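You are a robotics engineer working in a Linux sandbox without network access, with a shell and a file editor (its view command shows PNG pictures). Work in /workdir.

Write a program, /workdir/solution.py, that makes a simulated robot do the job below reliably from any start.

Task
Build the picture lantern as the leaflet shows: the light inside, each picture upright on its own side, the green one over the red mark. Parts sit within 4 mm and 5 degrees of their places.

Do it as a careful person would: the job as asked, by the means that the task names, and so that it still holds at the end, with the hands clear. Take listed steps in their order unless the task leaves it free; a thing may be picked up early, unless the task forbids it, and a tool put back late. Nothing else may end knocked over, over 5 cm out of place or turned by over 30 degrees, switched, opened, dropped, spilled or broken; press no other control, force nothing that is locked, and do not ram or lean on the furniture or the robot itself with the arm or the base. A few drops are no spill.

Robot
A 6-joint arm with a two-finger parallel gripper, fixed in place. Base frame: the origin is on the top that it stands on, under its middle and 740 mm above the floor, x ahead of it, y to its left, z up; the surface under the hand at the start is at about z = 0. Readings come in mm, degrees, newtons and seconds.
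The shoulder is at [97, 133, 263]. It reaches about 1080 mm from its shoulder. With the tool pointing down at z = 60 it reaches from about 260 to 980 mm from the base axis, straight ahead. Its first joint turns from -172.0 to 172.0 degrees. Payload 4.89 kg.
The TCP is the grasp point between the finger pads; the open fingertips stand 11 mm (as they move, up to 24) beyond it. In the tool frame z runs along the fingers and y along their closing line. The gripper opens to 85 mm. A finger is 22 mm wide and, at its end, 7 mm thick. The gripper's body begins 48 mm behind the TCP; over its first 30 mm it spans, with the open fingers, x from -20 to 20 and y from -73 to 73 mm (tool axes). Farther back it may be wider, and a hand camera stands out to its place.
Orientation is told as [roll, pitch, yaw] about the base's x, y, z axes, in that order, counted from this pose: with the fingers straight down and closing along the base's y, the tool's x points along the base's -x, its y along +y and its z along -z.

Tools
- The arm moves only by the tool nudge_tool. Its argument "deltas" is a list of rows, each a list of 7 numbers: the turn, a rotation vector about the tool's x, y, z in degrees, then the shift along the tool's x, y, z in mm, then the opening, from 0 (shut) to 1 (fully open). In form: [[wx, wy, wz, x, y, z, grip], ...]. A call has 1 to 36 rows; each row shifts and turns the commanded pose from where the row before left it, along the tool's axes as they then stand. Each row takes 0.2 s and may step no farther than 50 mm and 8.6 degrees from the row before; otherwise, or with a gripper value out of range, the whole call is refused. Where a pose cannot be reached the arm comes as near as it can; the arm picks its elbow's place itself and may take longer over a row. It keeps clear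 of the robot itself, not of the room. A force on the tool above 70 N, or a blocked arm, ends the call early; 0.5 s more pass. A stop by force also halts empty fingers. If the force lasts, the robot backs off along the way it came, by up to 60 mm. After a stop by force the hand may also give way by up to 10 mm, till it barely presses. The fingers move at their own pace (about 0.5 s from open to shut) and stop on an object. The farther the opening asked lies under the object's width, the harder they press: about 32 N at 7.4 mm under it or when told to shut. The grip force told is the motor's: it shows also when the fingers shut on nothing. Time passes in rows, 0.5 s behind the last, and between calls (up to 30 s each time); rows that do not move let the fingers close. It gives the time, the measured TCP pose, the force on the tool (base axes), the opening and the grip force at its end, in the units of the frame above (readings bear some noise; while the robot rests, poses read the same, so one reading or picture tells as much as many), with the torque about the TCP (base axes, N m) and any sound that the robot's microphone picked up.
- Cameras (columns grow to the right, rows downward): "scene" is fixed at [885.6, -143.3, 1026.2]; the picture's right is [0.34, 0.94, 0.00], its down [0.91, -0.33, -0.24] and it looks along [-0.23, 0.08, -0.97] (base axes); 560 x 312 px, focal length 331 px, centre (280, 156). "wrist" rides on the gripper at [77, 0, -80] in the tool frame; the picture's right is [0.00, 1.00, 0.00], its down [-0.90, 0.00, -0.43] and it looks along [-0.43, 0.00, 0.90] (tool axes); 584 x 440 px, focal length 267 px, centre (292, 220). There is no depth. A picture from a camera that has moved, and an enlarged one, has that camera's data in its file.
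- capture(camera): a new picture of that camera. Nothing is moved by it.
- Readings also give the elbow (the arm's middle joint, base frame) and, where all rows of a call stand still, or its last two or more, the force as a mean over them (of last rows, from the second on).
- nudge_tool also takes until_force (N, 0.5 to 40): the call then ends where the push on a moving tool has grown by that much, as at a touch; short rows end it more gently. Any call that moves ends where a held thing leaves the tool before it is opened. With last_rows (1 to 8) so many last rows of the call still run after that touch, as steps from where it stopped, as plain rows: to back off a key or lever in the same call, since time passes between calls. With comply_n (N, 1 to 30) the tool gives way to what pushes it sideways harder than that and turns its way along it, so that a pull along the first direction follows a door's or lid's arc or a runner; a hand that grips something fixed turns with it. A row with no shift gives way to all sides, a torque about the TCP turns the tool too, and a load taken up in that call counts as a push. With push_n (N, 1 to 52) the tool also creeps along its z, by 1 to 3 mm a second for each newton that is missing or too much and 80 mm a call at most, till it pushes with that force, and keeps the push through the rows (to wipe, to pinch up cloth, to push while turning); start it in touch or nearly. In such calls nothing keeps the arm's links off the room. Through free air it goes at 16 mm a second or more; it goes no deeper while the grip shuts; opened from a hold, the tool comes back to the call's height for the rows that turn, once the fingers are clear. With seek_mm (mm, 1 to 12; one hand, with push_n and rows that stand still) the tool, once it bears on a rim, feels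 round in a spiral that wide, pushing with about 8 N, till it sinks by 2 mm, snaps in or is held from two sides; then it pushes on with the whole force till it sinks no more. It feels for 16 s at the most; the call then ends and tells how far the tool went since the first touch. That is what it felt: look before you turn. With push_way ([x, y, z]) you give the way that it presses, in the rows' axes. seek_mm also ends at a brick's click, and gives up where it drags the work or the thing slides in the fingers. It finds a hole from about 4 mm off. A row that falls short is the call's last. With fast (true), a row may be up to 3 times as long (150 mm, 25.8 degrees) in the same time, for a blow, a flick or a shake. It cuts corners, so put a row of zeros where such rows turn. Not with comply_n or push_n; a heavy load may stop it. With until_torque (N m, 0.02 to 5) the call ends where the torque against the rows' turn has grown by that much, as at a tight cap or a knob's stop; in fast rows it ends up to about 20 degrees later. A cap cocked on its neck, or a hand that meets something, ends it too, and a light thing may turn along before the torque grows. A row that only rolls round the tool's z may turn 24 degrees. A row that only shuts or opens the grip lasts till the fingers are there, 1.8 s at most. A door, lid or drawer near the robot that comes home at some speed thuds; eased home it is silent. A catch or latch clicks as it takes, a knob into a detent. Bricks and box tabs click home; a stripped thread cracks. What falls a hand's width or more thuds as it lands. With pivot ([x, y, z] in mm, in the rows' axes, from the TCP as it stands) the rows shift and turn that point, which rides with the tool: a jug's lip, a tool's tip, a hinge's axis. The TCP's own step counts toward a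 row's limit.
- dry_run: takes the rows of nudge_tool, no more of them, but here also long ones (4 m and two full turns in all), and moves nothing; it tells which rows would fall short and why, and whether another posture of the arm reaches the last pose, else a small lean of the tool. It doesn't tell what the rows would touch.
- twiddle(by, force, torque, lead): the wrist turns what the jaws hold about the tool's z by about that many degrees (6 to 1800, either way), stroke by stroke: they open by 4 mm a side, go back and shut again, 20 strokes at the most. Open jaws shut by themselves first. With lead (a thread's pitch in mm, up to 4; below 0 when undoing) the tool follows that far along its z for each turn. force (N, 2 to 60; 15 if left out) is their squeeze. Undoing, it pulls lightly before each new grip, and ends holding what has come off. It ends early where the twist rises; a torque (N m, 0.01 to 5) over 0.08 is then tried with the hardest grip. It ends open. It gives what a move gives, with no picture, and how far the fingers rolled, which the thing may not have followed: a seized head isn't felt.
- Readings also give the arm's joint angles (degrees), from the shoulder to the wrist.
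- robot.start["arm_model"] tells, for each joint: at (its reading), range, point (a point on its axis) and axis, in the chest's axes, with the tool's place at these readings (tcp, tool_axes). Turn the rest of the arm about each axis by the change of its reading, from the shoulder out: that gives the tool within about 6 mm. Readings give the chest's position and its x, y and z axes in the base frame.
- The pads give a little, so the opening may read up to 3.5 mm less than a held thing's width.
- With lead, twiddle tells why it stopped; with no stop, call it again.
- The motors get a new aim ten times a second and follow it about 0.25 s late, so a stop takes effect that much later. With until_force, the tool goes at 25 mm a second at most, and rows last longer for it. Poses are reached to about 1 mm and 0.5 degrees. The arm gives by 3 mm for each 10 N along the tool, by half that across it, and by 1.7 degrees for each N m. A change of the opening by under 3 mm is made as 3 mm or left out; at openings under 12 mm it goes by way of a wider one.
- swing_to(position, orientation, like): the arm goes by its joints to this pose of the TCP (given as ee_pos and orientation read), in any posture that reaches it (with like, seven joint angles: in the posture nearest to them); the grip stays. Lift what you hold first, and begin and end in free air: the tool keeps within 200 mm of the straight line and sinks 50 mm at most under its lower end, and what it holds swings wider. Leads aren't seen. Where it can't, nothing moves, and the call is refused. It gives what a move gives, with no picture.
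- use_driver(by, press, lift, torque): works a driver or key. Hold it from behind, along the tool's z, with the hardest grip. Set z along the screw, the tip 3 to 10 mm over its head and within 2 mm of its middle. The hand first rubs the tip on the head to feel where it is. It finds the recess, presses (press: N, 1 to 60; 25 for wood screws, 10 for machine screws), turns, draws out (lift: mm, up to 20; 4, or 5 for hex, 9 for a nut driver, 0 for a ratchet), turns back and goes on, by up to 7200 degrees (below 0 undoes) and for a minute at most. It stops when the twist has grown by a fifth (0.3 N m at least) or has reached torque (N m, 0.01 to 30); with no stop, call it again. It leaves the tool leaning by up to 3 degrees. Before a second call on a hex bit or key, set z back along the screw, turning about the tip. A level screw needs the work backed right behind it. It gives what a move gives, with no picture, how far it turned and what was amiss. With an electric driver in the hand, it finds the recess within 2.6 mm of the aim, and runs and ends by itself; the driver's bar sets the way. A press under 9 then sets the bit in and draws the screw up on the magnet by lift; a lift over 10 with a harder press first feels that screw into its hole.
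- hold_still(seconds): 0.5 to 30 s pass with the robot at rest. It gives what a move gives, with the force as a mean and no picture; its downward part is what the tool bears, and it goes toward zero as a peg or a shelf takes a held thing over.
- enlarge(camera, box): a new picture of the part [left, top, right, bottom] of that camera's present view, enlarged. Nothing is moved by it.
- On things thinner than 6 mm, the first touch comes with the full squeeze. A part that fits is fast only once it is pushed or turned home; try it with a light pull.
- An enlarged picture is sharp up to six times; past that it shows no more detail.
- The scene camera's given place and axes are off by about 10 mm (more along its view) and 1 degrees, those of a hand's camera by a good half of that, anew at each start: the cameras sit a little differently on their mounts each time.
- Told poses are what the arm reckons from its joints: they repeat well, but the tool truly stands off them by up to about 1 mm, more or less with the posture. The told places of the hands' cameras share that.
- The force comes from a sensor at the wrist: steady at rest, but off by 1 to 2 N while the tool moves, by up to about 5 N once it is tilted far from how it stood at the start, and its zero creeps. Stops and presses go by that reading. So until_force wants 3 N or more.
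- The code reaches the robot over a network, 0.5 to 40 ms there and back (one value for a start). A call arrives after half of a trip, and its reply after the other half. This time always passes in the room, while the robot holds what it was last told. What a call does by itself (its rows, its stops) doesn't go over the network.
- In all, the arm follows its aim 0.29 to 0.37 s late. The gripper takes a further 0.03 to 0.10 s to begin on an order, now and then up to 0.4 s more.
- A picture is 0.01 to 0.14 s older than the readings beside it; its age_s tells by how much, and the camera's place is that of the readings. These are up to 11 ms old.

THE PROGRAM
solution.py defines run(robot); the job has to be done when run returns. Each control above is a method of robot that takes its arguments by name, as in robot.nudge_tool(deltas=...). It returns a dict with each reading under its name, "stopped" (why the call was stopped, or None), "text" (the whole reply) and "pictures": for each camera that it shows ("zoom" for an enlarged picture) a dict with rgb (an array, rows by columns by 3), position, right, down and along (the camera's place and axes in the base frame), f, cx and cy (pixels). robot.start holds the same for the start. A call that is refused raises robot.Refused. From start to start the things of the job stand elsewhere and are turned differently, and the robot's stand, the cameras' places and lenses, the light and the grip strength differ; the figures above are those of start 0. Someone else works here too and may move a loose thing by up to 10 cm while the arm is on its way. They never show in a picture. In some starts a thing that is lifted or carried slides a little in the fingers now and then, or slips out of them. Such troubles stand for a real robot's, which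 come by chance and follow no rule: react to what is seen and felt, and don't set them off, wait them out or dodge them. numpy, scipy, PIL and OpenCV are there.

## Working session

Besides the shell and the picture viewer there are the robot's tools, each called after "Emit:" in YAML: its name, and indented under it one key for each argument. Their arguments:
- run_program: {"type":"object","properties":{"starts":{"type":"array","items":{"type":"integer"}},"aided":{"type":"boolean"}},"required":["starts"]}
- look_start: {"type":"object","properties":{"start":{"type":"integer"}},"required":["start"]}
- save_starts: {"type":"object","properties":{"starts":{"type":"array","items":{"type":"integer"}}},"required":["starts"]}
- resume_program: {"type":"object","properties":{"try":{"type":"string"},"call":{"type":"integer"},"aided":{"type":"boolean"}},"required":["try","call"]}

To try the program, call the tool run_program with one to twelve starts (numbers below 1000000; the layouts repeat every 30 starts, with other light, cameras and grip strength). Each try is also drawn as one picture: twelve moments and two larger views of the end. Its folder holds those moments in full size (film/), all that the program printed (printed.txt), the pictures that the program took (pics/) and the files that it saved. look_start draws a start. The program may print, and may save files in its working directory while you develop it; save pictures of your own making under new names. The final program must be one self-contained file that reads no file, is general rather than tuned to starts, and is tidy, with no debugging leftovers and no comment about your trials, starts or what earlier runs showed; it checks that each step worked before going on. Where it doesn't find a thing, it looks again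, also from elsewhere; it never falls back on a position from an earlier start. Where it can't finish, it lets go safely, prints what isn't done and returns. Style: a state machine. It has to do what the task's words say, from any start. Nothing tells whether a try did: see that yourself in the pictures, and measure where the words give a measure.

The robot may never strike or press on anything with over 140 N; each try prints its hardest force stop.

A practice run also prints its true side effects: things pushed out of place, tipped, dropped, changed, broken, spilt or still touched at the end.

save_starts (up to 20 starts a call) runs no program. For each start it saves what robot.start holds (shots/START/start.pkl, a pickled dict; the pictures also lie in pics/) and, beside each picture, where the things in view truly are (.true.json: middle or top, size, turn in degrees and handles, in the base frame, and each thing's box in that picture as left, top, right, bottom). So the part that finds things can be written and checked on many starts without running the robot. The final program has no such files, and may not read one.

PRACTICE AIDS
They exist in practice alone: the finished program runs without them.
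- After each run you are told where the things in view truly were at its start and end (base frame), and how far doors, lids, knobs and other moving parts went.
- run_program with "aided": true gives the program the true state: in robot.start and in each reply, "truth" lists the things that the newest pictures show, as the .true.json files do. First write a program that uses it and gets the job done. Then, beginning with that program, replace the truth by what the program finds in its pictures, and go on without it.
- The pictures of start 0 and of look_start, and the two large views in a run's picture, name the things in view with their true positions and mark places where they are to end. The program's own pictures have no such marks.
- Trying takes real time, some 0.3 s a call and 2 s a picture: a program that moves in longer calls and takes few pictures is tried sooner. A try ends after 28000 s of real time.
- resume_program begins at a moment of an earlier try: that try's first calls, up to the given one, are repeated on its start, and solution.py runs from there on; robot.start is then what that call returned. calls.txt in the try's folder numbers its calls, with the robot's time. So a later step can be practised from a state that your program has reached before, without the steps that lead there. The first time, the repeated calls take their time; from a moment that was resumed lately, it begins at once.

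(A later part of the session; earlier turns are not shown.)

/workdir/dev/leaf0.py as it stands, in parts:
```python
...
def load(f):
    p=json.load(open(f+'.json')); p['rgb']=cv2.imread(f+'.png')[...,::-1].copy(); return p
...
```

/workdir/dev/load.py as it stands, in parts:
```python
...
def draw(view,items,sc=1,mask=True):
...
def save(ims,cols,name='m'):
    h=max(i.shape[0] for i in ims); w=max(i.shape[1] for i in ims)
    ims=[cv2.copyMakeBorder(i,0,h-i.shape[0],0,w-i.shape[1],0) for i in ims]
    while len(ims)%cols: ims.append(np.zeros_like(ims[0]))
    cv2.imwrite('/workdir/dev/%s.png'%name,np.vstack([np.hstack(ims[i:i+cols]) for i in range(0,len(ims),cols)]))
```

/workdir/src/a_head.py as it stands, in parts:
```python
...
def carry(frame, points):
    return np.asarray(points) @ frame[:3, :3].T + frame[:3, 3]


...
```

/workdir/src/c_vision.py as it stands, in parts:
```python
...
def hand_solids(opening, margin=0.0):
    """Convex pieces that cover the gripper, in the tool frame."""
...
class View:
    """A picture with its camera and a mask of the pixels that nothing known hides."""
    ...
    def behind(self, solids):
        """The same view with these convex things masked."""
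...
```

```bash
cd /workdir && head -c 14000 runs/012_start12/trace.txt | cut -c1-190
cat > dev/rv.py <<'E'
exec(open('/workdir/dev/load.py').read())
def runlog(name):
    L=pickle.load(open(glob.glob('/workdir/runs/%s*/log.pkl'%name if 'start' not in name else '/workdir/runs/%s/log.pkl'%name)[0],'rb'))
    for v in L['views']: v['pic']['rgb']=cv2.imdecode(v['pic']['rgb'],1)
    return L
def vw(L,i):
    e=L['views'][i]; v=View(e['pic'],e['mount'])
    return v.behind([carry(e['tool'],s) for s in hand_solids(e['opening'],e['doubt'])]) if e['tool'] is not None and e['pic']['rgb'].shape[0]==440 else v
if __name__=='__main__' and sys.argv[0].endswith('rv.py'):
    L=runlog(sys.argv[1]); sc=float(sys.argv[2]); cols=int(sys.argv[3]); ids=[]
    for a in sys.argv[4:]:
        ids+=list(range(int(a.split('-')[0]),int(a.split('-')[1])+1)) if '-' in a else [int(a)]
    ims=[]
    for i in ids:
        if i>=len(L['views']): break
        v=vw(L,i); fs=[(globals()[f['shape']],f['frame']) for f in L['fits'] if f['view']==i and f['shape']!='?']
        im=draw(v,fs,2,False); im=cv2.resize(im,None,fx=sc/2,fy=sc/2,interpolation=cv2.INTER_AREA)
        cv2.putText(im,'%d %s %s'%(i,L['views'][i]['state'],L['views'][i]['part']),(3,12),0,0.45,(255,255,0),1); ims.append(im)
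    save(ims,cols)
E
python3 dev/rv.py 012_start12 0.55 5 1-25
```

```text
FIND_LEAFLET  call 0
  #1 7 rows  [586.9 203.3 430. ] [0. 0. 0.] F [ 0.2 -0.6 -0.1] op 85.1 t 2  
    fit v1 LEAFLET seen 0.78 sup 0.89 d [-3.4  9.6 -5.7  0.7  0.7  1.8] at [310.5 183.8  -5.7] yaw 50.9 tilt 1.0
    fit v1 LEAFLET seen 0.64 sup 0.60 d [10.2 -3.7  4.7 -0.9  1.  -5.3] at [147.7 132.4   4.7] yaw -29.7 tilt 1.4
    fit v1 LEAFLET seen 0.80 sup 0.41 d [-12.2   3.1  -6.8   0.5  -1.    2.2] at [230.3 207.2  -6.8] yaw -128.6 tilt 1.1
  #3 21 rows  [437.1 196.4 429.9] [ -0.1   4.8 140.8] F [-0.6 -0.2 -0.5] op 85.1 t 8  
    fit v2 LEAFLET seen 0.75 sup 1.00 d [ 0.8  5.  -7.4 -0.  -0.5 -0.4] at [337.2 202.5  -7.4] yaw 50.5 tilt 0.5
    fit v2 LEAFLET seen 0.73 sup 0.56 d [-20.8  -3.5   3.5  -1.1   1.3  -6.8] at [334.2 213.6   3.5] yaw 56.1 tilt 1.7
    fit v2 LEAFLET seen 0.93 sup 0.27 d [-2.3 -1.4  2.7 -0.2  0.2 -0.8] at [401.1 131.1   2.7] yaw 70.1 tilt 0.3
MOVE_LEAFLET  call 4
  #5 18 rows  [334.7 334.2 312.4] [-30.2  -0.2  50.5] F [-1.1  1.4  0. ] op 60.1 t 12  
  #6 11 rows 8 [354.4 317.8 269.6] [-30.2  -0.1  50.5] F [-0.9  0.9 -0.9] op 60.1 t 15  
  #7 1 rows  [354.4 317.8 269.4] [-30.1  -0.1  50.6] F [-0.5  1.4 -0.8] op 2.6 t 16  
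  #8 16 rows  [416. 454. 270.] [-30.   -0.4  50.4] F [-1.4  2.3 -0.6] op 3.3 t 20  
  #9 1 rows  [416.1 453.8 270.1] [-29.9  -0.2  50.4] F [-0.6  1.2 -0.6] op 60.4 t 21  
  #10 8 rows  [392.  473.5 431.4] [-29.9  -0.2  50.4] F [-0.7  1.1 -0.5] op 60.4 t 24  
  #11 15 rows  [525.5 350.5 430.6] [  0.1   4.9 140.8] F [ 0.1  0.1 -0.1] op 85.1 t 27  
    fit v3 LEAFLET seen 0.74 sup 1.00 d [-0.5  2.6 -7.6  0.  -0.6 -0.9] at [396.5 339.8  -7.6] yaw 49.6 tilt 0.6
    fit v3 LEAFLET seen 0.60 sup 0.21 d [ 2.3  2.8 -7.2  0.1  0.2  2.7] at [382.  381.7  -7.2] yaw 71.2 tilt 0.2
    fit v3 LEAFLET seen 0.73 sup 0.43 d [ 2.9  6.  -3.3  0.6 -0.1  1.2] at [486.2 444.7  -3.3] yaw 49.7 tilt 0.6
MOVE_LEAFLET  call 12
FIND_BASE  call 12
  #14 27 rows  [471.3  87.3 513. ] [ -0.1  -4.  -40.4] F [-0.3 -0.1  0.2] op 85.1 t 33  
    fit v4 BASE seen 1.00 sup 0.85 d [-3.3 -7.8  0.   0.   0.   3.6] at [539.5  43.5   0. ] yaw 71.8 tilt 0.0
    fit v4 BASE seen 1.00 sup 0.33 d [ 1.6 -6.6  0.   0.   0.   2.4] at [714.4 171.2   0. ] yaw 50.1 tilt 0.0
CALIBRATE  call 15
  #16 9 rows  [600.5 117.6 280. ] [  0.1   0.1 -18.1] F [0.2 0.  0.2] op 85.1 t 36  
    fit v5 BASE seen 1.00 sup 0.59 d [ 0.3  2.9  0.   0.1 -0.  -1.2] at [540.1  46.3   0. ] yaw 71.9 tilt 0.1
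    fit v5 BASE seen 0.59 sup 0.61 d [-3.1  2.7  0.3 -0.   0.  -1.1] at [561.   39.7   0.3] yaw 72.0 tilt 0.0
  mount [0. 0. 0. 0. 0. 0.]
FIND_BASE  call 17
  #19 11 rows  [471.4  87.3 512.3] [  0.   -3.9 -40.3] F [ 0.5 -0.4  0.1] op 85.1 t 39  
    fit v6 BASE seen 1.00 sup 0.87 d [-2.4 -8.8  0.   0.   0.   3.6] at [540.7  43.9   0. ] yaw 71.8 tilt 0.0
    fit v6 BASE seen 1.00 sup 0.40 d [-5.4 -0.9  0.   0.   0.  -2.7] at [711.  164.5   0. ] yaw 51.8 tilt 0.0
CALIBRATE  call 20
  #21 9 rows  [602.4 118.4 280. ] [  0.    0.  -18.4] F [-0.4 -0.9  0.4] op 85.1 t 42  
    fit v7 BASE seen 1.00 sup 0.60 d [ 7.4  0.3 12.5  0.2  0.2 -1. ] at [543.9  51.1  12.5] yaw 71.9 tilt 0.3
    fit v7 BASE seen 1.00 sup 0.38 d [-5.3  3.8 -2.6  0.6 -0.  -0.1] at [555.5  40.1  -2.6] yaw 71.7 tilt 0.6
  mount [0. 0. 0. 0. 0. 0.]
FIND_BASE  call 22
  #24 11 rows  [471.2  87.6 512.6] [  0.1  -4.  -40.2] F [-0.6  0.  -0.1] op 85.1 t 45  
    fit v8 BASE seen 1.00 sup 0.89 d [-3.3 -8.   0.   0.   0.   3.6] at [539.7  43.4   0. ] yaw 71.8 tilt 0.0
    fit v8 BASE seen 1.00 sup 0.33 d [ 2.5 -0.7  0.   0.   0.  -4.1] at [715.4 171.1   0. ] yaw 50.5 tilt 0.0
CALIBRATE  call 25
  #26 9 rows  [601.1 117.7 279.8] [ -0.2  -0.1 -18.2] F [0.  0.2 0.7] op 85.1 t 47  
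    fit v9 BASE seen 1.00 sup 0.69 d [ 7.8  2.1 15.5  0.2  0.4  0. ] at [543.1  52.4  15.5] yaw 71.8 tilt 0.4
    fit v9 BASE seen 0.59 sup 0.61 d [-0.4  4.8  0.   0.  -0.   0.2] at [559.9  39.6   0. ] yaw 72.0 tilt 0.0
  mount [0. 0. 0. 0. 0. 0.]
FIND_BASE  call 27
  #29 11 rows  [471.3  87.5 512.9] [ -0.2  -4.  -40.3] F [-0.2  0.1 -0.4] op 85.1 t 50  
    fit v10 BASE seen 1.00 sup 0.87 d [-3.2 -8.   0.   0.   0.   3.7] at [539.7  43.5   0. ] yaw 71.9 tilt 0.0
    fit v10 BASE seen 1.00 sup 0.40 d [ 6.3 -1.7  0.   0.   0.  -3.5] at [718.5 173.6   0. ] yaw 51.1 tilt 0.0
CALIBRATE  call 30
  #31 9 rows  [601.6 118.1 280. ] [  0.1   0.  -18.4] F [-0.5  0.   0. ] op 85.1 t 53  
    fit v11 BASE seen 1.00 sup 0.68 d [-2.8 -4.9 -6.2 -0.1 -0.2 -1.2] at [546.9  41.1  -6.2] yaw 72.0 tilt 0.2
    fit v11 BASE seen 0.70 sup 0.45 d [-2.5  2.3  0.1 -0.3 -0.   0.3] at [561.7  39.3   0.1] yaw 72.2 tilt 0.3
  mount [0. 0. 0. 0. 0. 0.]
FIND_BASE  call 32
  #34 11 rows  [471.4  87.2 512.5] [ -0.1  -4.1 -40.3] F [-0.5  0.   0.4] op 85.1 t 56  
    fit v12 BASE seen 1.00 sup 0.89 d [-3.2 -8.5  0.   0.   0.   3.5] at [540.1  43.3   0. ] yaw 71.7 tilt 0.0
    fit v12 BASE seen 1.00 sup 0.33 d [ 3.9 -7.6  0.   0.   0.   1.8] at [716.7 172.2   0. ] yaw 49.6 tilt 0.0
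CALIBRATE  call 35
  #36 9 rows  [602.  118.  279.8] [  0.    0.1 -18. ] F [-0.2 -0.1  0.2] op 85.1 t 59  
    fit v13 BASE seen 1.00 sup 0.65 d [-1.6 -5.  -5.4 -0.1 -0.1 -0.8] at [546.9  41.6  -5.4] yaw 72.0 tilt 0.1
    fit v13 BASE seen 0.84 sup 0.37 d [ 0.4  1.5 -0.2 -0.1 -0.   0.4] at [562.1  39.2  -0.2] yaw 72.1 tilt 0.1
  mount [0. 0. 0. 0. 0. 0.]
FIND_BASE  call 37
  #39 11 rows  [471.4  87.6 512.5] [  0.   -4.1 -40.4] F [ 0.3  0.1 -0.5] op 85.1 t 62  
    fit v14 BASE seen 1.00 sup 0.87 d [-3.2 -7.9  0.   0.   0.   3.6] at [539.6  43.5   0. ] yaw 71.8 tilt 0.0
    fit v14 BASE seen 1.00 sup 0.37 d [-1.  -6.4  0.   0.   0.   4.3] at [712.5 169.4   0. ] yaw 52.0 tilt 0.0
CALIBRATE  call 40
  #41 9 rows  [601.6 118.2 279.4] [  0.1   0.1 -18.3] F [-0.6 -0.3  0.2] op 85.1 t 64  
    fit v15 BASE seen 1.00 sup 0.67 d [-0.2  2.8 -4.7  0.2 -0.  -1. ] at [539.3  44.1  -4.7] yaw 71.8 tilt 0.2
    fit v15 BASE seen 0.69 sup 0.42 d [-0.4  2.6 -0.1  0.  -0.   0.3] at [562.   38.9  -0.1] yaw 72.1 tilt 0.0
  mount [0. 0. 0. 0. 0. 0.]
FIND_BASE  call 42
  #44 11 rows  [471.1  87.6 512.5] [  0.2  -4.1 -40.5] F [ 0.1 -0.6  0.6] op 85.1 t 67  
    fit v16 BASE seen 1.00 sup 0.85 d [-3.  -7.8  0.   0.   0.   3.7] at [539.5  43.8   0. ] yaw 71.9 tilt 0.0
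    fit v16 BASE seen 1.00 sup 0.30 d [ 7.5 -1.7  0.   0.   0.  -5.4] at [719.2 174.6   0. ] yaw 49.2 tilt 0.0
CALIBRATE  call 45
  #46 9 rows  [601.  118.8 279.8] [  0.1  -0.2 -18.3] F [-0.2 -0.6  0.4] op 85.1 t 70  
    fit v17 BASE seen 1.00 sup 0.69 d [ 7.2  1.4 14.5  0.1  0.2 -0.1] at [543.4  52.1  14.5] yaw 71.9 tilt 0.2
    fit v17 BASE seen 0.70 sup 0.41 d [-2.   4.1  0.2 -0.  -0.   0.1] at [560.   39.9   0.2] yaw 72.0 tilt 0.0
  mount [0. 0. 0. 0. 0. 0.]
FIND_BASE  call 47
  #49 11 rows  [471.7  87.5 512.4] [  0.1  -4.1 -40.1] F [-0.2 -0.2  0.2] op 85.1 t 73  
    fit v18 BASE seen 1.00 sup 0.85 d [-3.2 -7.7  0.   0.   0.   3.6] at [539.4  43.6   0. ] yaw 71.8 tilt 0.0
    fit v18 BASE seen 1.00 sup 0.33 d [-3.2  0.   0.   0.   0.  -4.4] at [711.5 166.9   0. ] yaw 50.1 tilt 0.0
CALIBRATE  call 50
  #51 9 rows  [600.9 118.7 279.5] [  0.2   0.1 -18.3] F [ 0.  -0.8  0.6] op 85.1 t 76  
    fit v19 BASE seen 1.00 sup 0.69 d [ 7.5  1.9 16.1  0.1  0.3 -1.3] at [543.1  53.1  16.1] yaw 71.9 tilt 0.3
    fit v19 BASE seen 0.59 sup 0.61 d [-1.3  3.5  0.1 -0.  -0.  -0.8] at [560.7  39.7   0.1] yaw 72.0 tilt 0.0
  mount [0. 0. 0. 0. 0. 0.]
FIND_BASE  call 52
  #54 11 rows  [471.5  87.2 512.5] [  0.   -4.2 -40.2] F [-0.2 -0.1 -0.2] op 85.1 t 79  
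    fit v20 BASE seen 1.00 sup 0.87 d [-3.1 -7.9  0.   0.   0.   3.6] at [539.6  43.6   0. ] yaw 71.8 tilt 0.0
    fit v20 BASE seen 1.00 sup 0.40 d [-0.8  0.2  0.   0.   0.  -3.7] at [712.8 168.9   0. ] yaw 50.9 tilt 0.0
CALIBRATE  call 55
  #56 9 rows  [600.9 118.6 279.7] [  0.1   0.2 -18.2] F [ 0.1 -0.7  0.6] op 85.1 t 81  
    fit v21 BASE seen 1.00 sup 0.69 d [ 8.7  1.6 14.8  0.2  0.3 -1. ] at [543.2  52.5  14.8] yaw 71.8 tilt 0.3
    fit v21 BASE seen 0.75 sup 0.38 d [-2.6  4.2 -0.1  0.1 -0.   0.2] at [559.8  40.   -0.1] yaw 72.0 tilt 0.1
  mount [0. 0. 0. 0. 0. 0.]
FIND_BASE  call 57
  #59 11 rows  [471.   87.6 512.2] [  0.1  -4.  -40.3] F [-0.2  0.3  0. ] op 85.1 t 84  
    fit v22 BASE seen 1.00 sup 0.89 d [-3.3 -8.   0.   0.   0.   3.8] at [539.6  43.4   0. ] yaw 72.0 tilt 0.0
    fit v22 BASE seen 1.00 sup 0.52 d [  2.6  -6.    0.    0.    0.  -11.7] at [719.8 168.1   0. ] yaw 42.9 tilt 0.0
CALIBRATE  call 60
  #61 9 rows  [600.9 118.1 279.5] [ -0.1   0.  -18. ] F [-0.5 -0.4  0.3] op 85.1 t 87  
    fit v23 BASE seen 1.00 sup 0.70 d [ 7.   1.5 14.  -0.1 -0.  -1.5] at [543.5  52.2  14. ] yaw 71.8 tilt 0.1
    fit v23 BASE seen 0.62 sup 0.60 d [-2.   4.3  0.2 -0.  -0.  -0.1] at [559.9  40.3   0.2] yaw 71.9 tilt 0.0
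  mount [0. 0. 0. 0. 0. 0.]
FIND_BASE  call 62
  #64 11 rows  [471.4  87.1 512.8] [ -0.2  -4.1 -40.5] F [-0.2 -0.1 -0.2] op 85.1 t 90  
    fit v24 BASE seen 1.00 sup 0.89 d [-3.3 -7.8  0.   0.   0.   3.6] at [539.4  43.5   0. ] yaw 71.8 tilt 0.0
    fit v24 BASE seen 1.00 sup 0.35 d [ 4.6 -7.4  0.   0.   0.   1.8] at [717.  172.9   0. ] yaw 49.5 tilt 0.0
CALIBRATE  call 65
  #66 9 rows  [600.7 118.5 280.1] [  0.    0.  -18.1] F [-0.2  0.2  0.3] op 85.1 t 93  
    fit v25 BASE seen 1.00 sup 0.68 d [-1.6 -4.5 -6.1 -0.1 -0.3  0.2] at [547.2  40.6  -6.1] yaw 72.0 tilt 0.4
    fit v25 BASE seen 1.00 sup 0.28 d [-0.7  5.5  0.   0.   0.   2.1] at [559.   39.8   0. ] yaw 72.0 tilt 0.0
  mount [0. 0. 0. 0. 0. 0.]
FIND_BASE  call 67
  #69 11 rows  [471.5  87.  511.9] [  0.2  -4.  -40.2] F [ 0.3 -0.5  0.5] op 85.1 t 96  
    fit v26 BASE seen 1.00 sup 0.85 d [-2.9 -7.9  0.   0.   0.   3.6] at [539.7  43.8   0. ] yaw 71.8 tilt 0.0
    fit v26 BASE seen 1.00 sup 0.37 d [-1.6 -0.3  0.   0.   0.  -4.4] at [712.8 168.    0. ] yaw 50.1 tilt 0.0
CALIBRATE  call 70
  #71 9 rows  [601.  118.7 279.9] [ -0.2  -0.1 -18.2] F [0.1 0.1 0.5] op 85.1 t 99  
    fit v27 BASE seen 1.00 sup 0.69 d [ 8.2  1.3 14.4  0.1  0.3 -1. ] at [543.4  52.   14.4] yaw 71.9 tilt 0.3
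    fit v27 BASE seen 1.00 sup 0.30 d [-0.1  5.3  1.5 -0.   0.   2.1] at [559.7  40.5   1.5] yaw 72.0 tilt 0.0
  mount [0. 0. 0. 0. 0. 0.]
FIND_BASE  call 72
  #74 11 rows  [471.   87.5 512.1] [ -0.2  -4.  -40.3] F [ 0.6  0.5 -0.1] op 85.1 t 102  
    fit v28 BASE seen 1.00 sup 0.85 d [-3.2 -7.9  0.   0.   0.   3.7] at [539.6  43.6   0. ] yaw 71.9 tilt 0.0
    fit v28 BASE seen 1.00 sup 0.37 d [ 3.8 -7.1  0.   0.   0.   1.6] at [716.2 172.5   0. ] yaw 49.3 tilt 0.0
CALIBRATE  call 75
  #76 9 rows  [600.3 118.5 279.5] [  0.1  -0.1 -18.1] F [-0.4 -0.2  0.2] op 85.1 t 104  
    fit v29 BASE seen 1.00 sup 0.66 d [-4.2 -4.2 -6.5  0.  -0.2  0. ] at [547.2  40.8  -6.5] yaw 72.0 tilt 0.2
    fit v29 BASE seen 1.00 sup 0.30 d [-2.5  6.4  0.3  0.  -0.   0.1] at [557.7  40.7   0.3] yaw 72.0 tilt 0.0
  mount [0. 0. 0. 0. 0. 0.]
FIND_BASE  call 77
  #79 11 rows  [471.7  87.5 512.3] [ -0.1  -4.  -40.3] F [ 0.5 -0.2  0.3] op 85.1 t 107  
    fit v30 BASE seen 1.00 sup 0.89 d [-3.1 -8.7  0.   0.   0.   3.6] at [540.3  43.3   0. ] yaw 71.8 tilt 0.0
    fit v30 BASE seen 1.00 sup 0.19 d [7.3 0.3 0.  0.  0.  0. ] at [708.8 184.4   0. ] yaw 41.0 tilt 0.0
CALIBRATE  call 80
  #81 9 rows  [601.8 118.7 279.8] [ -0.2  -0.1 -18.2] F [-0.1 -0.5  0.3] op 85.1 t 110  
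    fit v31 BASE seen 1.00 sup 0.71 d [-1.6 -4.5 -5.  -0.  -0.1 -0.8] at [546.6  41.7  -5. ] yaw 71.9 tilt 0.1
    fit v31 BASE seen 1.00 sup 0.36 d [-3.5  3.7  0.   0.1 -0.   0.2] at [555.7  41.2   0. ] yaw 71.9 tilt 0.1
  #83 15 rows  [529.8  10.4 180.6] [   0.2    0.2 -108. ] F [-0.5 -0.2 -0.1] op 85.1 t 114  
    fit v32 BASE seen 1.00 sup 0.85 d [-0.3 -2.8 -7.1 -0.  -0.4  0.1] at [542.9  49.7  -7.1] yaw 71.9 tilt 0.4
    fit v32 BASE seen 0.68 sup 0.40 d [ 2.2 -3.3 -6.6 -0.   0.3  3.7] at [554.2  84.1  -6.6] yaw 71.4 tilt 0.3
  #85 14 rows  [556.4 -19.5 179.8] [  0.    0.1 -18.2] F [0.2 0.2 1.1] op 85.1 t 117  
    fit v33 BASE seen 1.00 sup 0.77 d [ 0.8  1.7 -7.5  0.   0.5  1.3] at [540.6  43.   -7.5] yaw 71.8 tilt 0.5
    fit v33 BASE seen 1.00 sup 0.54 d [ 3.5  5.5 -7.9  0.4  0.1 -4. ] at [555.9  38.1  -7.9] yaw 71.8 tilt 0.4
  #87 14 rows  [551.1  76.3 179.8] [ 0.2  0.  71.8] F [ 0.2 -0.3  0. ] op 85.1 t 121  
    fit v34 BASE seen 1.00 sup 0.79 d [-1.3 -4.5 -7.2 -0.4  0.6  0.1] at [556.7  45.7  -7.2] yaw 71.8 tilt 0.7
    fit v34 BASE seen 1.00 sup 0.22 d [-6.1 -0.7 -8.9  0.  -0.1  4. ] at [558.2  57.5  -8.9] yaw 67.8 tilt 0.1
  mount [ 5.8  2.  -7.1 -0.2  0.4 -0.4]
SURVEY  call 88
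  #90 25 rows  [471.5  87.6 512.3] [  0.   -4.  -40.2] F [0.4 0.3 0.1] op 85.1 t 127  
    fit v35 TRAY seen 1.00 sup 1.00 d [3.2 0.1 0.  0.  0.  1.6] at [ 390.3 -172.9    0. ] yaw 54.5 tilt 0.0
    fit v35 TRAY seen 1.00 sup 0.76 d [-3.5  1.8  0.   0.   0.   0. ] at [759.7 243.3   0. ] yaw 43.0 tilt 0.0
    fit v35 TRAY seen 1.00 sup 0.50 d [-4.8 -5.9  0.   0.   0.   1.4] at [ 415.2 -138.     0. ] yaw 54.3 tilt 0.0
    fit v35 TRAY seen 1.00 sup 0.15 d [13.4 -4.7  0.   0.   0.  -2.5] at [762.9 212.5   0. ] yaw 129.7 tilt 0.0
    fit v36 TRAY seen 1.00 sup 0.58 d [-0.2 -0.   0.   0.   0.  -0.1] at [759.5 243.2   0. ] yaw 42.9 tilt 0.0
    fit v35 ROOF seen 1.00 sup 1.00 d [-4.6 -4.2 -0.8  0.   0.   2.6] at [ 363.9 -211.7    1.2] yaw 54.7 tilt 0.0
    fit v35 ROOF seen 0.62 sup 0.53 d [-4.3  4.7  0.   0.   0.  -5.3] at [ 232.1 -586.1    2. ] yaw 46.8 tilt 0.0
    fit v35 LIGHT seen 1.00 sup 0.82 d [ 2.1 -0.2 -0.3  0.   0.   0. ] at [737.5 -18.8   1.7] yaw 0.0 tilt 0.0
    fit v35 LIGHT seen 0.97 sup 0.49 d [ 2.  -2.2  0.1  0.   0.   0. ] at [703.4 295.3   2.1] yaw 0.0 tilt 0.0
    fit v35 LIGHT seen 0.68 sup 0.46 d [ 2.8 -9.3  0.1  0.   0.   0. ] at [ 275.2 -200.8    2.1] yaw 0.0 tilt 0.0
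    fit v35 LIGHT seen 0.63 sup 0.58 d [3.1 7.6 0.  0.  0.  0. ] at [728.6 125.1   2. ] yaw 0.0 tilt 0.0
    fit v35 LIGHT seen 0.84 sup 0.50 d [5.  4.7 0.1 0.  0.  0. ] at [631.4 227.2   2.1] yaw 0.0 tilt 0.0
    fit v35 LIGHT seen 0.55 sup 0.23 d [6.  6.5 0.1 0.  0.  0. ] at [980.4 523.    2.1] yaw 0.0 tilt 0.0
    fit v35 LIGHT seen 0.66 sup 0.32 d [ 0.5 
```

View /workdir/dev/m.png

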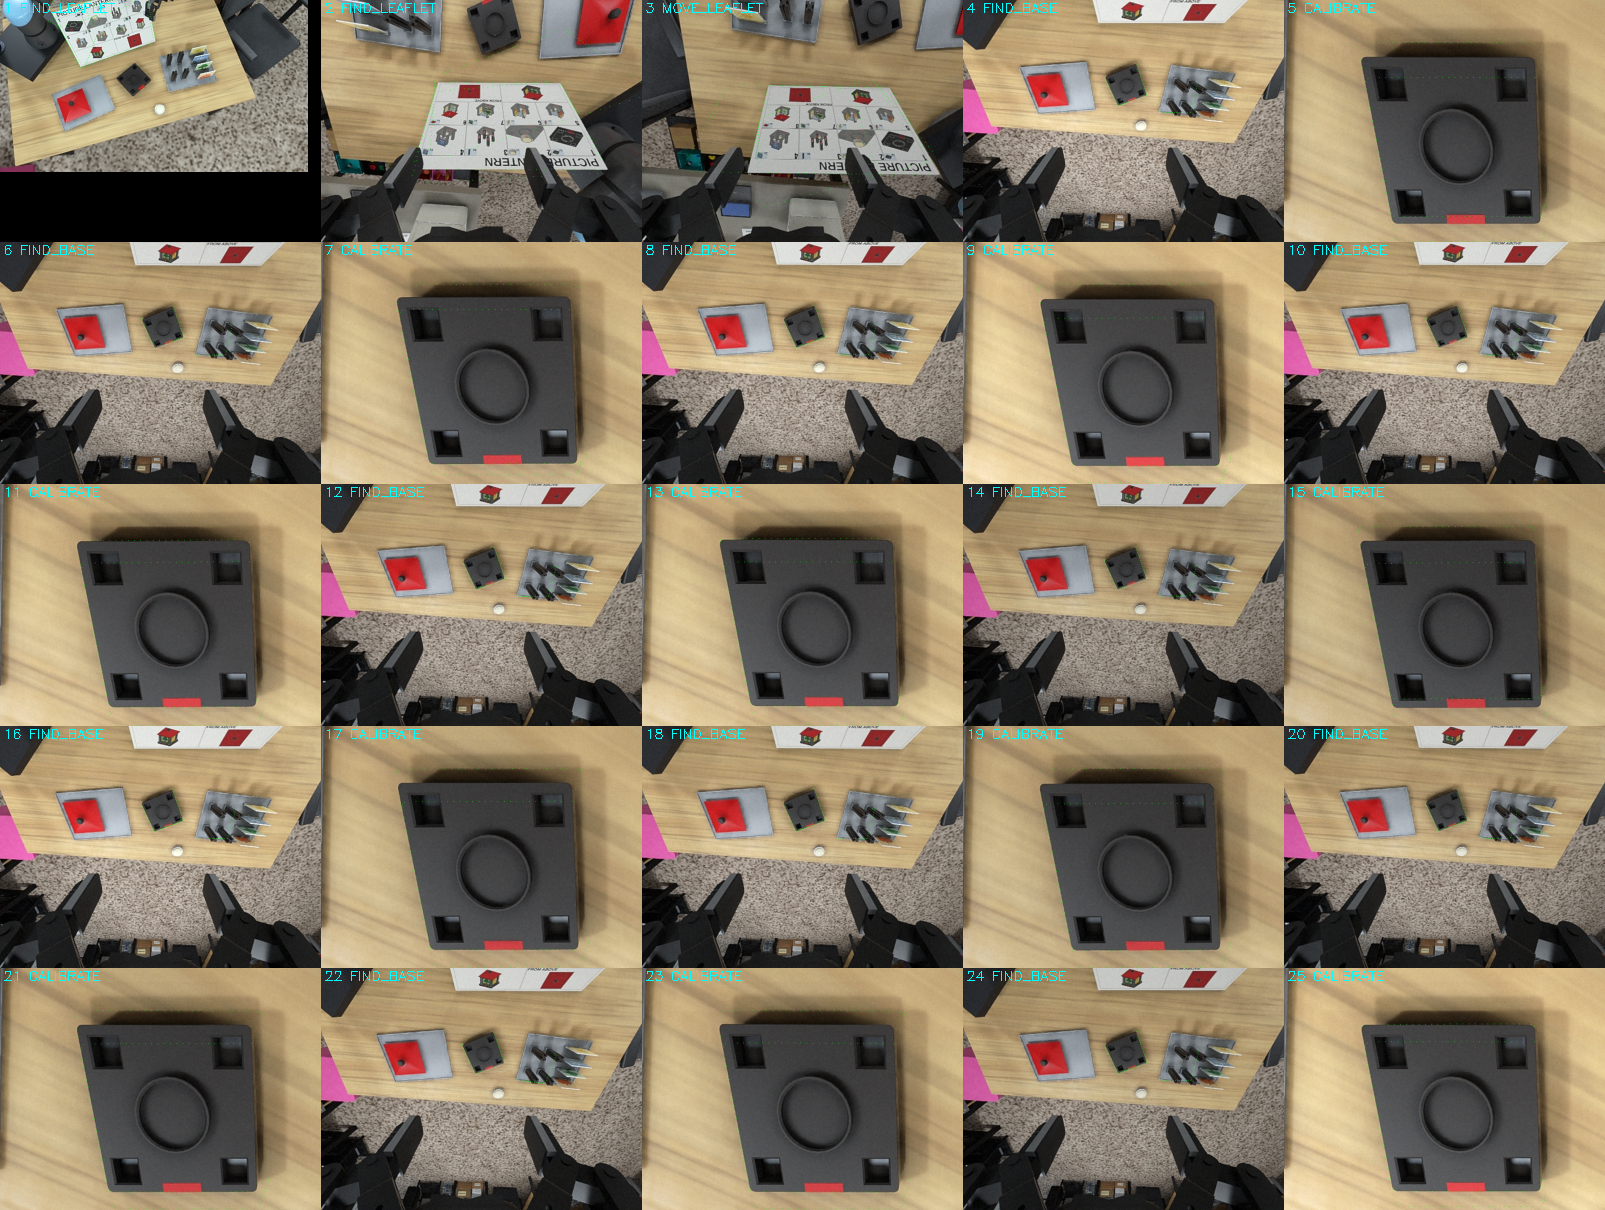

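```bash
cd /workdir && awk '/^CHOOSE/{f=1} f' runs/012_start12/trace.txt | head -75 | cut -c1-150; python3 dev/rv.py 012_start12 0.7 4 36-47
```

```text
CHOOSE  call 92
APPROACH light call 92
  #94 14 rows  [738.  -18.8 175.2] [  0.   -0.1 -15.3] F [0.1 0.5 0.9] op 72.3 t 132  
    fit v37 LIGHT seen 1.00 sup 1.00 d [ 1.1 -1.3 -2.   0.   0.   0. ] at [738.6 -20.1  -0.3] yaw 0.0 tilt 0.0
  #96 9 rows 8 [738.3 -19.6  89.3] [  0.    0.  -15.3] F [ 0.  -0.2  0.7] op 72.3 t 136  
    fit v38 LIGHT seen 1.00 sup 1.00 d [ 0.5 -0.  -0.2  0.   0.   0. ] at [739.1 -20.1  -0.4] yaw 0.0 tilt 0.0
GRASP light call 97
  #98 2 rows  [739.7 -19.8  89.6] [  0.    0.  -14.8] F [-0.6  0.1  0.7] op 72.3 t 137  
  #99 10 rows 6 [739.7 -20.2  41.3] [  0.    0.  -14.8] F [-0.2 -0.6  0.8] op 72.3 t 140  
  #100 3 rows 6 [738.5 -19.8  29.6] [  0.   -0.1 -14.8] F [-0.5  0.  -0.3] op 72.3 t 141  
  #101 1 rows  [738.6 -19.8  29.5] [  0.   -0.1 -14.8] F [-0.5  0.1 -0.3] op 0.0 t 142  
  !! Trouble('it is not between the fingers')
RECOVER light call 101
  #102 1 rows  [738.5 -19.8  29.5] [  0.   -0.1 -14.8] F [-0.3  0.2 -0.2] op 68.0 t 144  
  #103 5 rows  [738.7 -19.8  64.8] [  0.   -0.1 -14.8] F [-0.1  0.   0.3] op 68.0 t 145  
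  #104 6 rows  [738.4 -19.7 174.8] [  0.   -0.1 -14.8] F [ 0.   0.6 -0.3] op 68.0 t 147  
CHOOSE light call 104
APPROACH light call 104
  #106 2 rows  [739.7 -20.  174.5] [  0.   -0.1 -14.8] F [0. 0. 0.] op 71.9 t 148  
    fit v39 LIGHT seen 1.00 sup 0.05 d [7.3 2.3 1.  0.  0.  0. ] at [746.4 -17.8   0.6] yaw 0.0 tilt 0.0
    fit v40 LIGHT seen 1.00 sup 0.68 d [-1.1  1.4 -0.5  0.   0.   0. ] at [793.5  11.3   1.5] yaw 0.0 tilt 0.0
    fit v40 LIGHT seen 0.93 sup 0.31 d [-8.5  2.6  0.4  0.   0.   0. ] at [754.7 132.5   2.4] yaw 0.0 tilt 0.0
    fit v40 LIGHT seen 1.00 sup 0.24 d [-2.8 -1.5 -0.3  0.   0.   0. ] at [742.3 110.3   1.7] yaw 0.0 tilt 0.0
    fit v40 LIGHT seen 1.00 sup 0.33 d [0.6 0.2 0.2 0.  0.  0. ] at [817.8 -49.9   2.2] yaw 0.0 tilt 0.0
    fit v40 LIGHT seen 1.00 sup 0.08 d [4.8 6.8 0.1 0.  0.  0. ] at [671.9 100.6   2.1] yaw 0.0 tilt 0.0
SEARCH light call 108
  #110 18 rows  [472.2  87.9 512.4] [  0.   -4.  -40.4] F [ 0.1 -0.3  0.1] op 71.9 t 153  
    fit v41 LIGHT seen 1.00 sup 0.71 d [-0.1 -2.  -0.3  0.   0.   0. ] at [792.8  13.4   1.7] yaw 0.0 tilt 0.0
    fit v41 LIGHT seen 0.97 sup 0.43 d [ 2.  -0.7 -0.   0.   0.   0. ] at [705.4 296.7   2. ] yaw 0.0 tilt 0.0
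    fit v41 LIGHT seen 0.66 sup 0.32 d [ 4.8 -6.8  0.1  0.   0.   0. ] at [ 280.2 -195.4    2.1] yaw 0.0 tilt 0.0
    fit v41 LIGHT seen 0.60 sup 0.21 d [1.8 9.1 0.1 0.  0.  0. ] at [979.2 522.6   2.1] yaw 0.0 tilt 0.0
    fit v41 LIGHT seen 0.68 sup 0.69 d [ 3.5 -0.6  0.   0.   0.   0. ] at [734.9 116.8   2. ] yaw 0.0 tilt 0.0
    fit v41 LIGHT seen 0.85 sup 0.50 d [4.2 0.2 0.1 0.  0.  0. ] at [999.7 495.7   2.1] yaw 0.0 tilt 0.0
    fit v41 LIGHT seen 0.68 sup 0.12 d [ 2.3 -2.2 -0.   0.   0.   0. ] at [ 304.7 -151.8    2. ] yaw 0.0 tilt 0.0
    fit v41 LIGHT seen 0.63 sup 0.29 d [-7.7 -2.7 -0.   0.   0.   0. ] at [696.8 192.8   2. ] yaw 0.0 tilt 0.0
    fit v41 LIGHT seen 0.89 sup 0.26 d [-4.5  3.1 -0.1  0.   0.   0. ] at [775.  228.5   1.9] yaw 0.0 tilt 0.0
    fit v41 LIGHT seen 0.87 sup 0.45 d [ 3.2  4.5 -0.1  0.   0.   0. ] at [626.7 223.9   1.9] yaw 0.0 tilt 0.0
  #113 27 rows  [624.   38.  523.6] [  0.   14.9 139.6] F [-0.5  0.9  0.2] op 71.9 t 159  
    fit v42 LIGHT seen 1.00 sup 1.00 d [ 1.3  0.4 -0.3  0.   0.   0. ] at [796.6  11.4   1.7] yaw 0.0 tilt 0.0
    fit v42 LIGHT seen 1.00 sup 0.42 d [-1.2 -3.  -0.1  0.   0.   0. ] at [992.  468.3   1.9] yaw 0.0 tilt 0.0
    fit v42 LIGHT seen 0.76 sup 0.52 d [ 3.2  1.4 -0.1  0.   0.   0. ] at [630.4 220.7   1.9] yaw 0.0 tilt 0.0
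    fit v42 LIGHT seen 0.76 sup 0.48 d [3.3 5.  0.2 0.  0.  0. ] at [756.6 242.3   2.2] yaw 0.0 tilt 0.0
    fit v42 LIGHT seen 0.87 sup 0.33 d [-2.3 -3.5  0.1  0.   0.   0. ] at [877.  257.9   2.1] yaw 0.0 tilt 0.0
    fit v42 LIGHT seen 0.95 sup 0.61 d [-3.9  1.8  0.1  0.   0.   0. ] at [737.4 113.1   2.1] yaw 0.0 tilt 0.0
    fit v42 LIGHT seen 0.70 sup 0.36 d [-1.3 -2.  -0.   0.   0.   0. ] at [1076.   463.3    2. ] yaw 0.0 tilt 0.0
    fit v42 LIGHT seen 0.92 sup 0.31 d [-1.3  5.4 -0.   0.   0.   0. ] at [703.9 200.8   2. ] yaw 0.0 tilt 0.0
    fit v42 LIGHT seen 1.00 sup 0.45 d [-2.9 -3.   0.2  0.   0.   0. ] at [810.3 182.4   2.2] yaw 0.0 tilt 0.0
    fit v42 LIGHT seen 0.66 sup 0.60 d [ 1.3 -1.1 -0.   0.   0.   0. ] at [ 280.5 -207.7    2. ] yaw 0.0 tilt 0.0
APPROACH light call 114
  #116 23 rows  [797.1  11.4 174.4] [ -0.1   0.3 -15. ] F [-0.4 -0.1  0.3] op 71.9 t 164  
    fit v43 LIGHT seen 1.00 sup 1.00 d [-1.9 -0.3 -1.5  0.   0.   0. ] at [794.7  11.1   0.2] yaw 0.0 tilt 0.0
  #118 9 rows 8 [795.1  11.1  90.1] [ -0.1   0.2 -14.9] F [-0.1 -0.4  0.6] op 71.9 t 169  
    fit v44 LIGHT seen 1.00 sup 1.00 d [ 0.5 -0.  -0.6  0.   0.   0. ] at [795.2  11.   -0.4] yaw 0.0 tilt 0.0
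GRASP light call 119
  #120 2 rows  [795.8  11.4  89.8] [ -0.1   0.3 -14.9] F [ 0.  -0.1  0.8] op 71.9 t 170  
  #121 10 rows 6 [796.   11.1  41.5] [ -0.1   0.3 -14.9] F [-0.3  0.4  0.3] op 71.9 t 172  
  #122 3 rows 6 [795.4  10.5  29.4] [ -0.1   0.3 -14.9] F [-0.2  0.1 -0.1] op 71.9 t 174  
  #123 1 rows  [795.3  10.7  29.5] [  0.2   0.  -14.9] F [-0.1  0.3 -0.3] op 49.5 t 175  
  #124 5 rows  [794.9  10.5  54. ] [  0.2   0.  -14.9] F [ 0.5  0.1 -1.2] op 49.5 t 177  
CARRY light call 124
  #126 15 rows  [593.4  34.2 179.7] [  0.2   0.1 -17.7] F [ 0.1 -0.1 -0.9] op 49.5 t 181  
    fit v45 BASE seen 1.00 sup 0.78 d [ 0.1 -0.3  0.   0.   0.  -0. ] at [550.1  47.8   0. ] yaw 72.4 tilt 0.0
    fit v46 LIGHT seen 0.76 sup 0.43 d [-0.7  1.   1.4 -0.2  1.7 -0. ] at [593.4  35.3 148.4] yaw -2.7 tilt 1.8
  in hand [ 0.2 -0.1 29.9] tilt 0.2
SEAT light call 128
  #129 5 rows  [551.   48.2 178.6] [  0.2   0.1 -17.7] F [ 0.1 -0.2 -0.8] op 49.5 t 183  
  #130 10 rows 6 [549.6  47.9  78.9] [  0.2   0.1 -17.7] F [-0.4  0.1 -0.2] op 49.5 t 187  
  #131 3 rows 6 [550.9  47.5  69.2] [  0.2   0.1 -17.7] F [ 0.2  0.2 -0.2] op 49.5 t 188  
  #132 6 rows 6 [549.8  47.6  59.7] [  0.2   0.1 -17.7] F [ 0.8 -1.7  1.9] op 49.5 t 190  
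  #133 2 rows 9 [550.1  47.3  55.3] [  0.2  -0.1 -17.7] F [ 0.1 -3.1  6. ] op 49.5 t 191  
  #134 1 rows  [550.1  47.3  55.3] [  0.2  -0.1 -17.7] F [ 0.1  0.5 -0.1] op 68.3 t 193  
  #135 5 rows  [549.6  47.6  88.2] [  0.2  -0.1 -17.7] F [-0.1  0.5 -0.5] op 68.3 t 194  
  #136 5 rows  [549.9  48.2 174.8] [  0.2  -0.1 -17.7] F [0.4 0.2 0.2] op 68.3 t 196  
CHECK light call 136
    fit v47 LIGHT seen 1.00 sup 0.91 d [ 0.1  0.4 -0.6  0.   0.4  0. ] at [550.2  48.1  25.4] yaw -2.6 tilt 0.4
```

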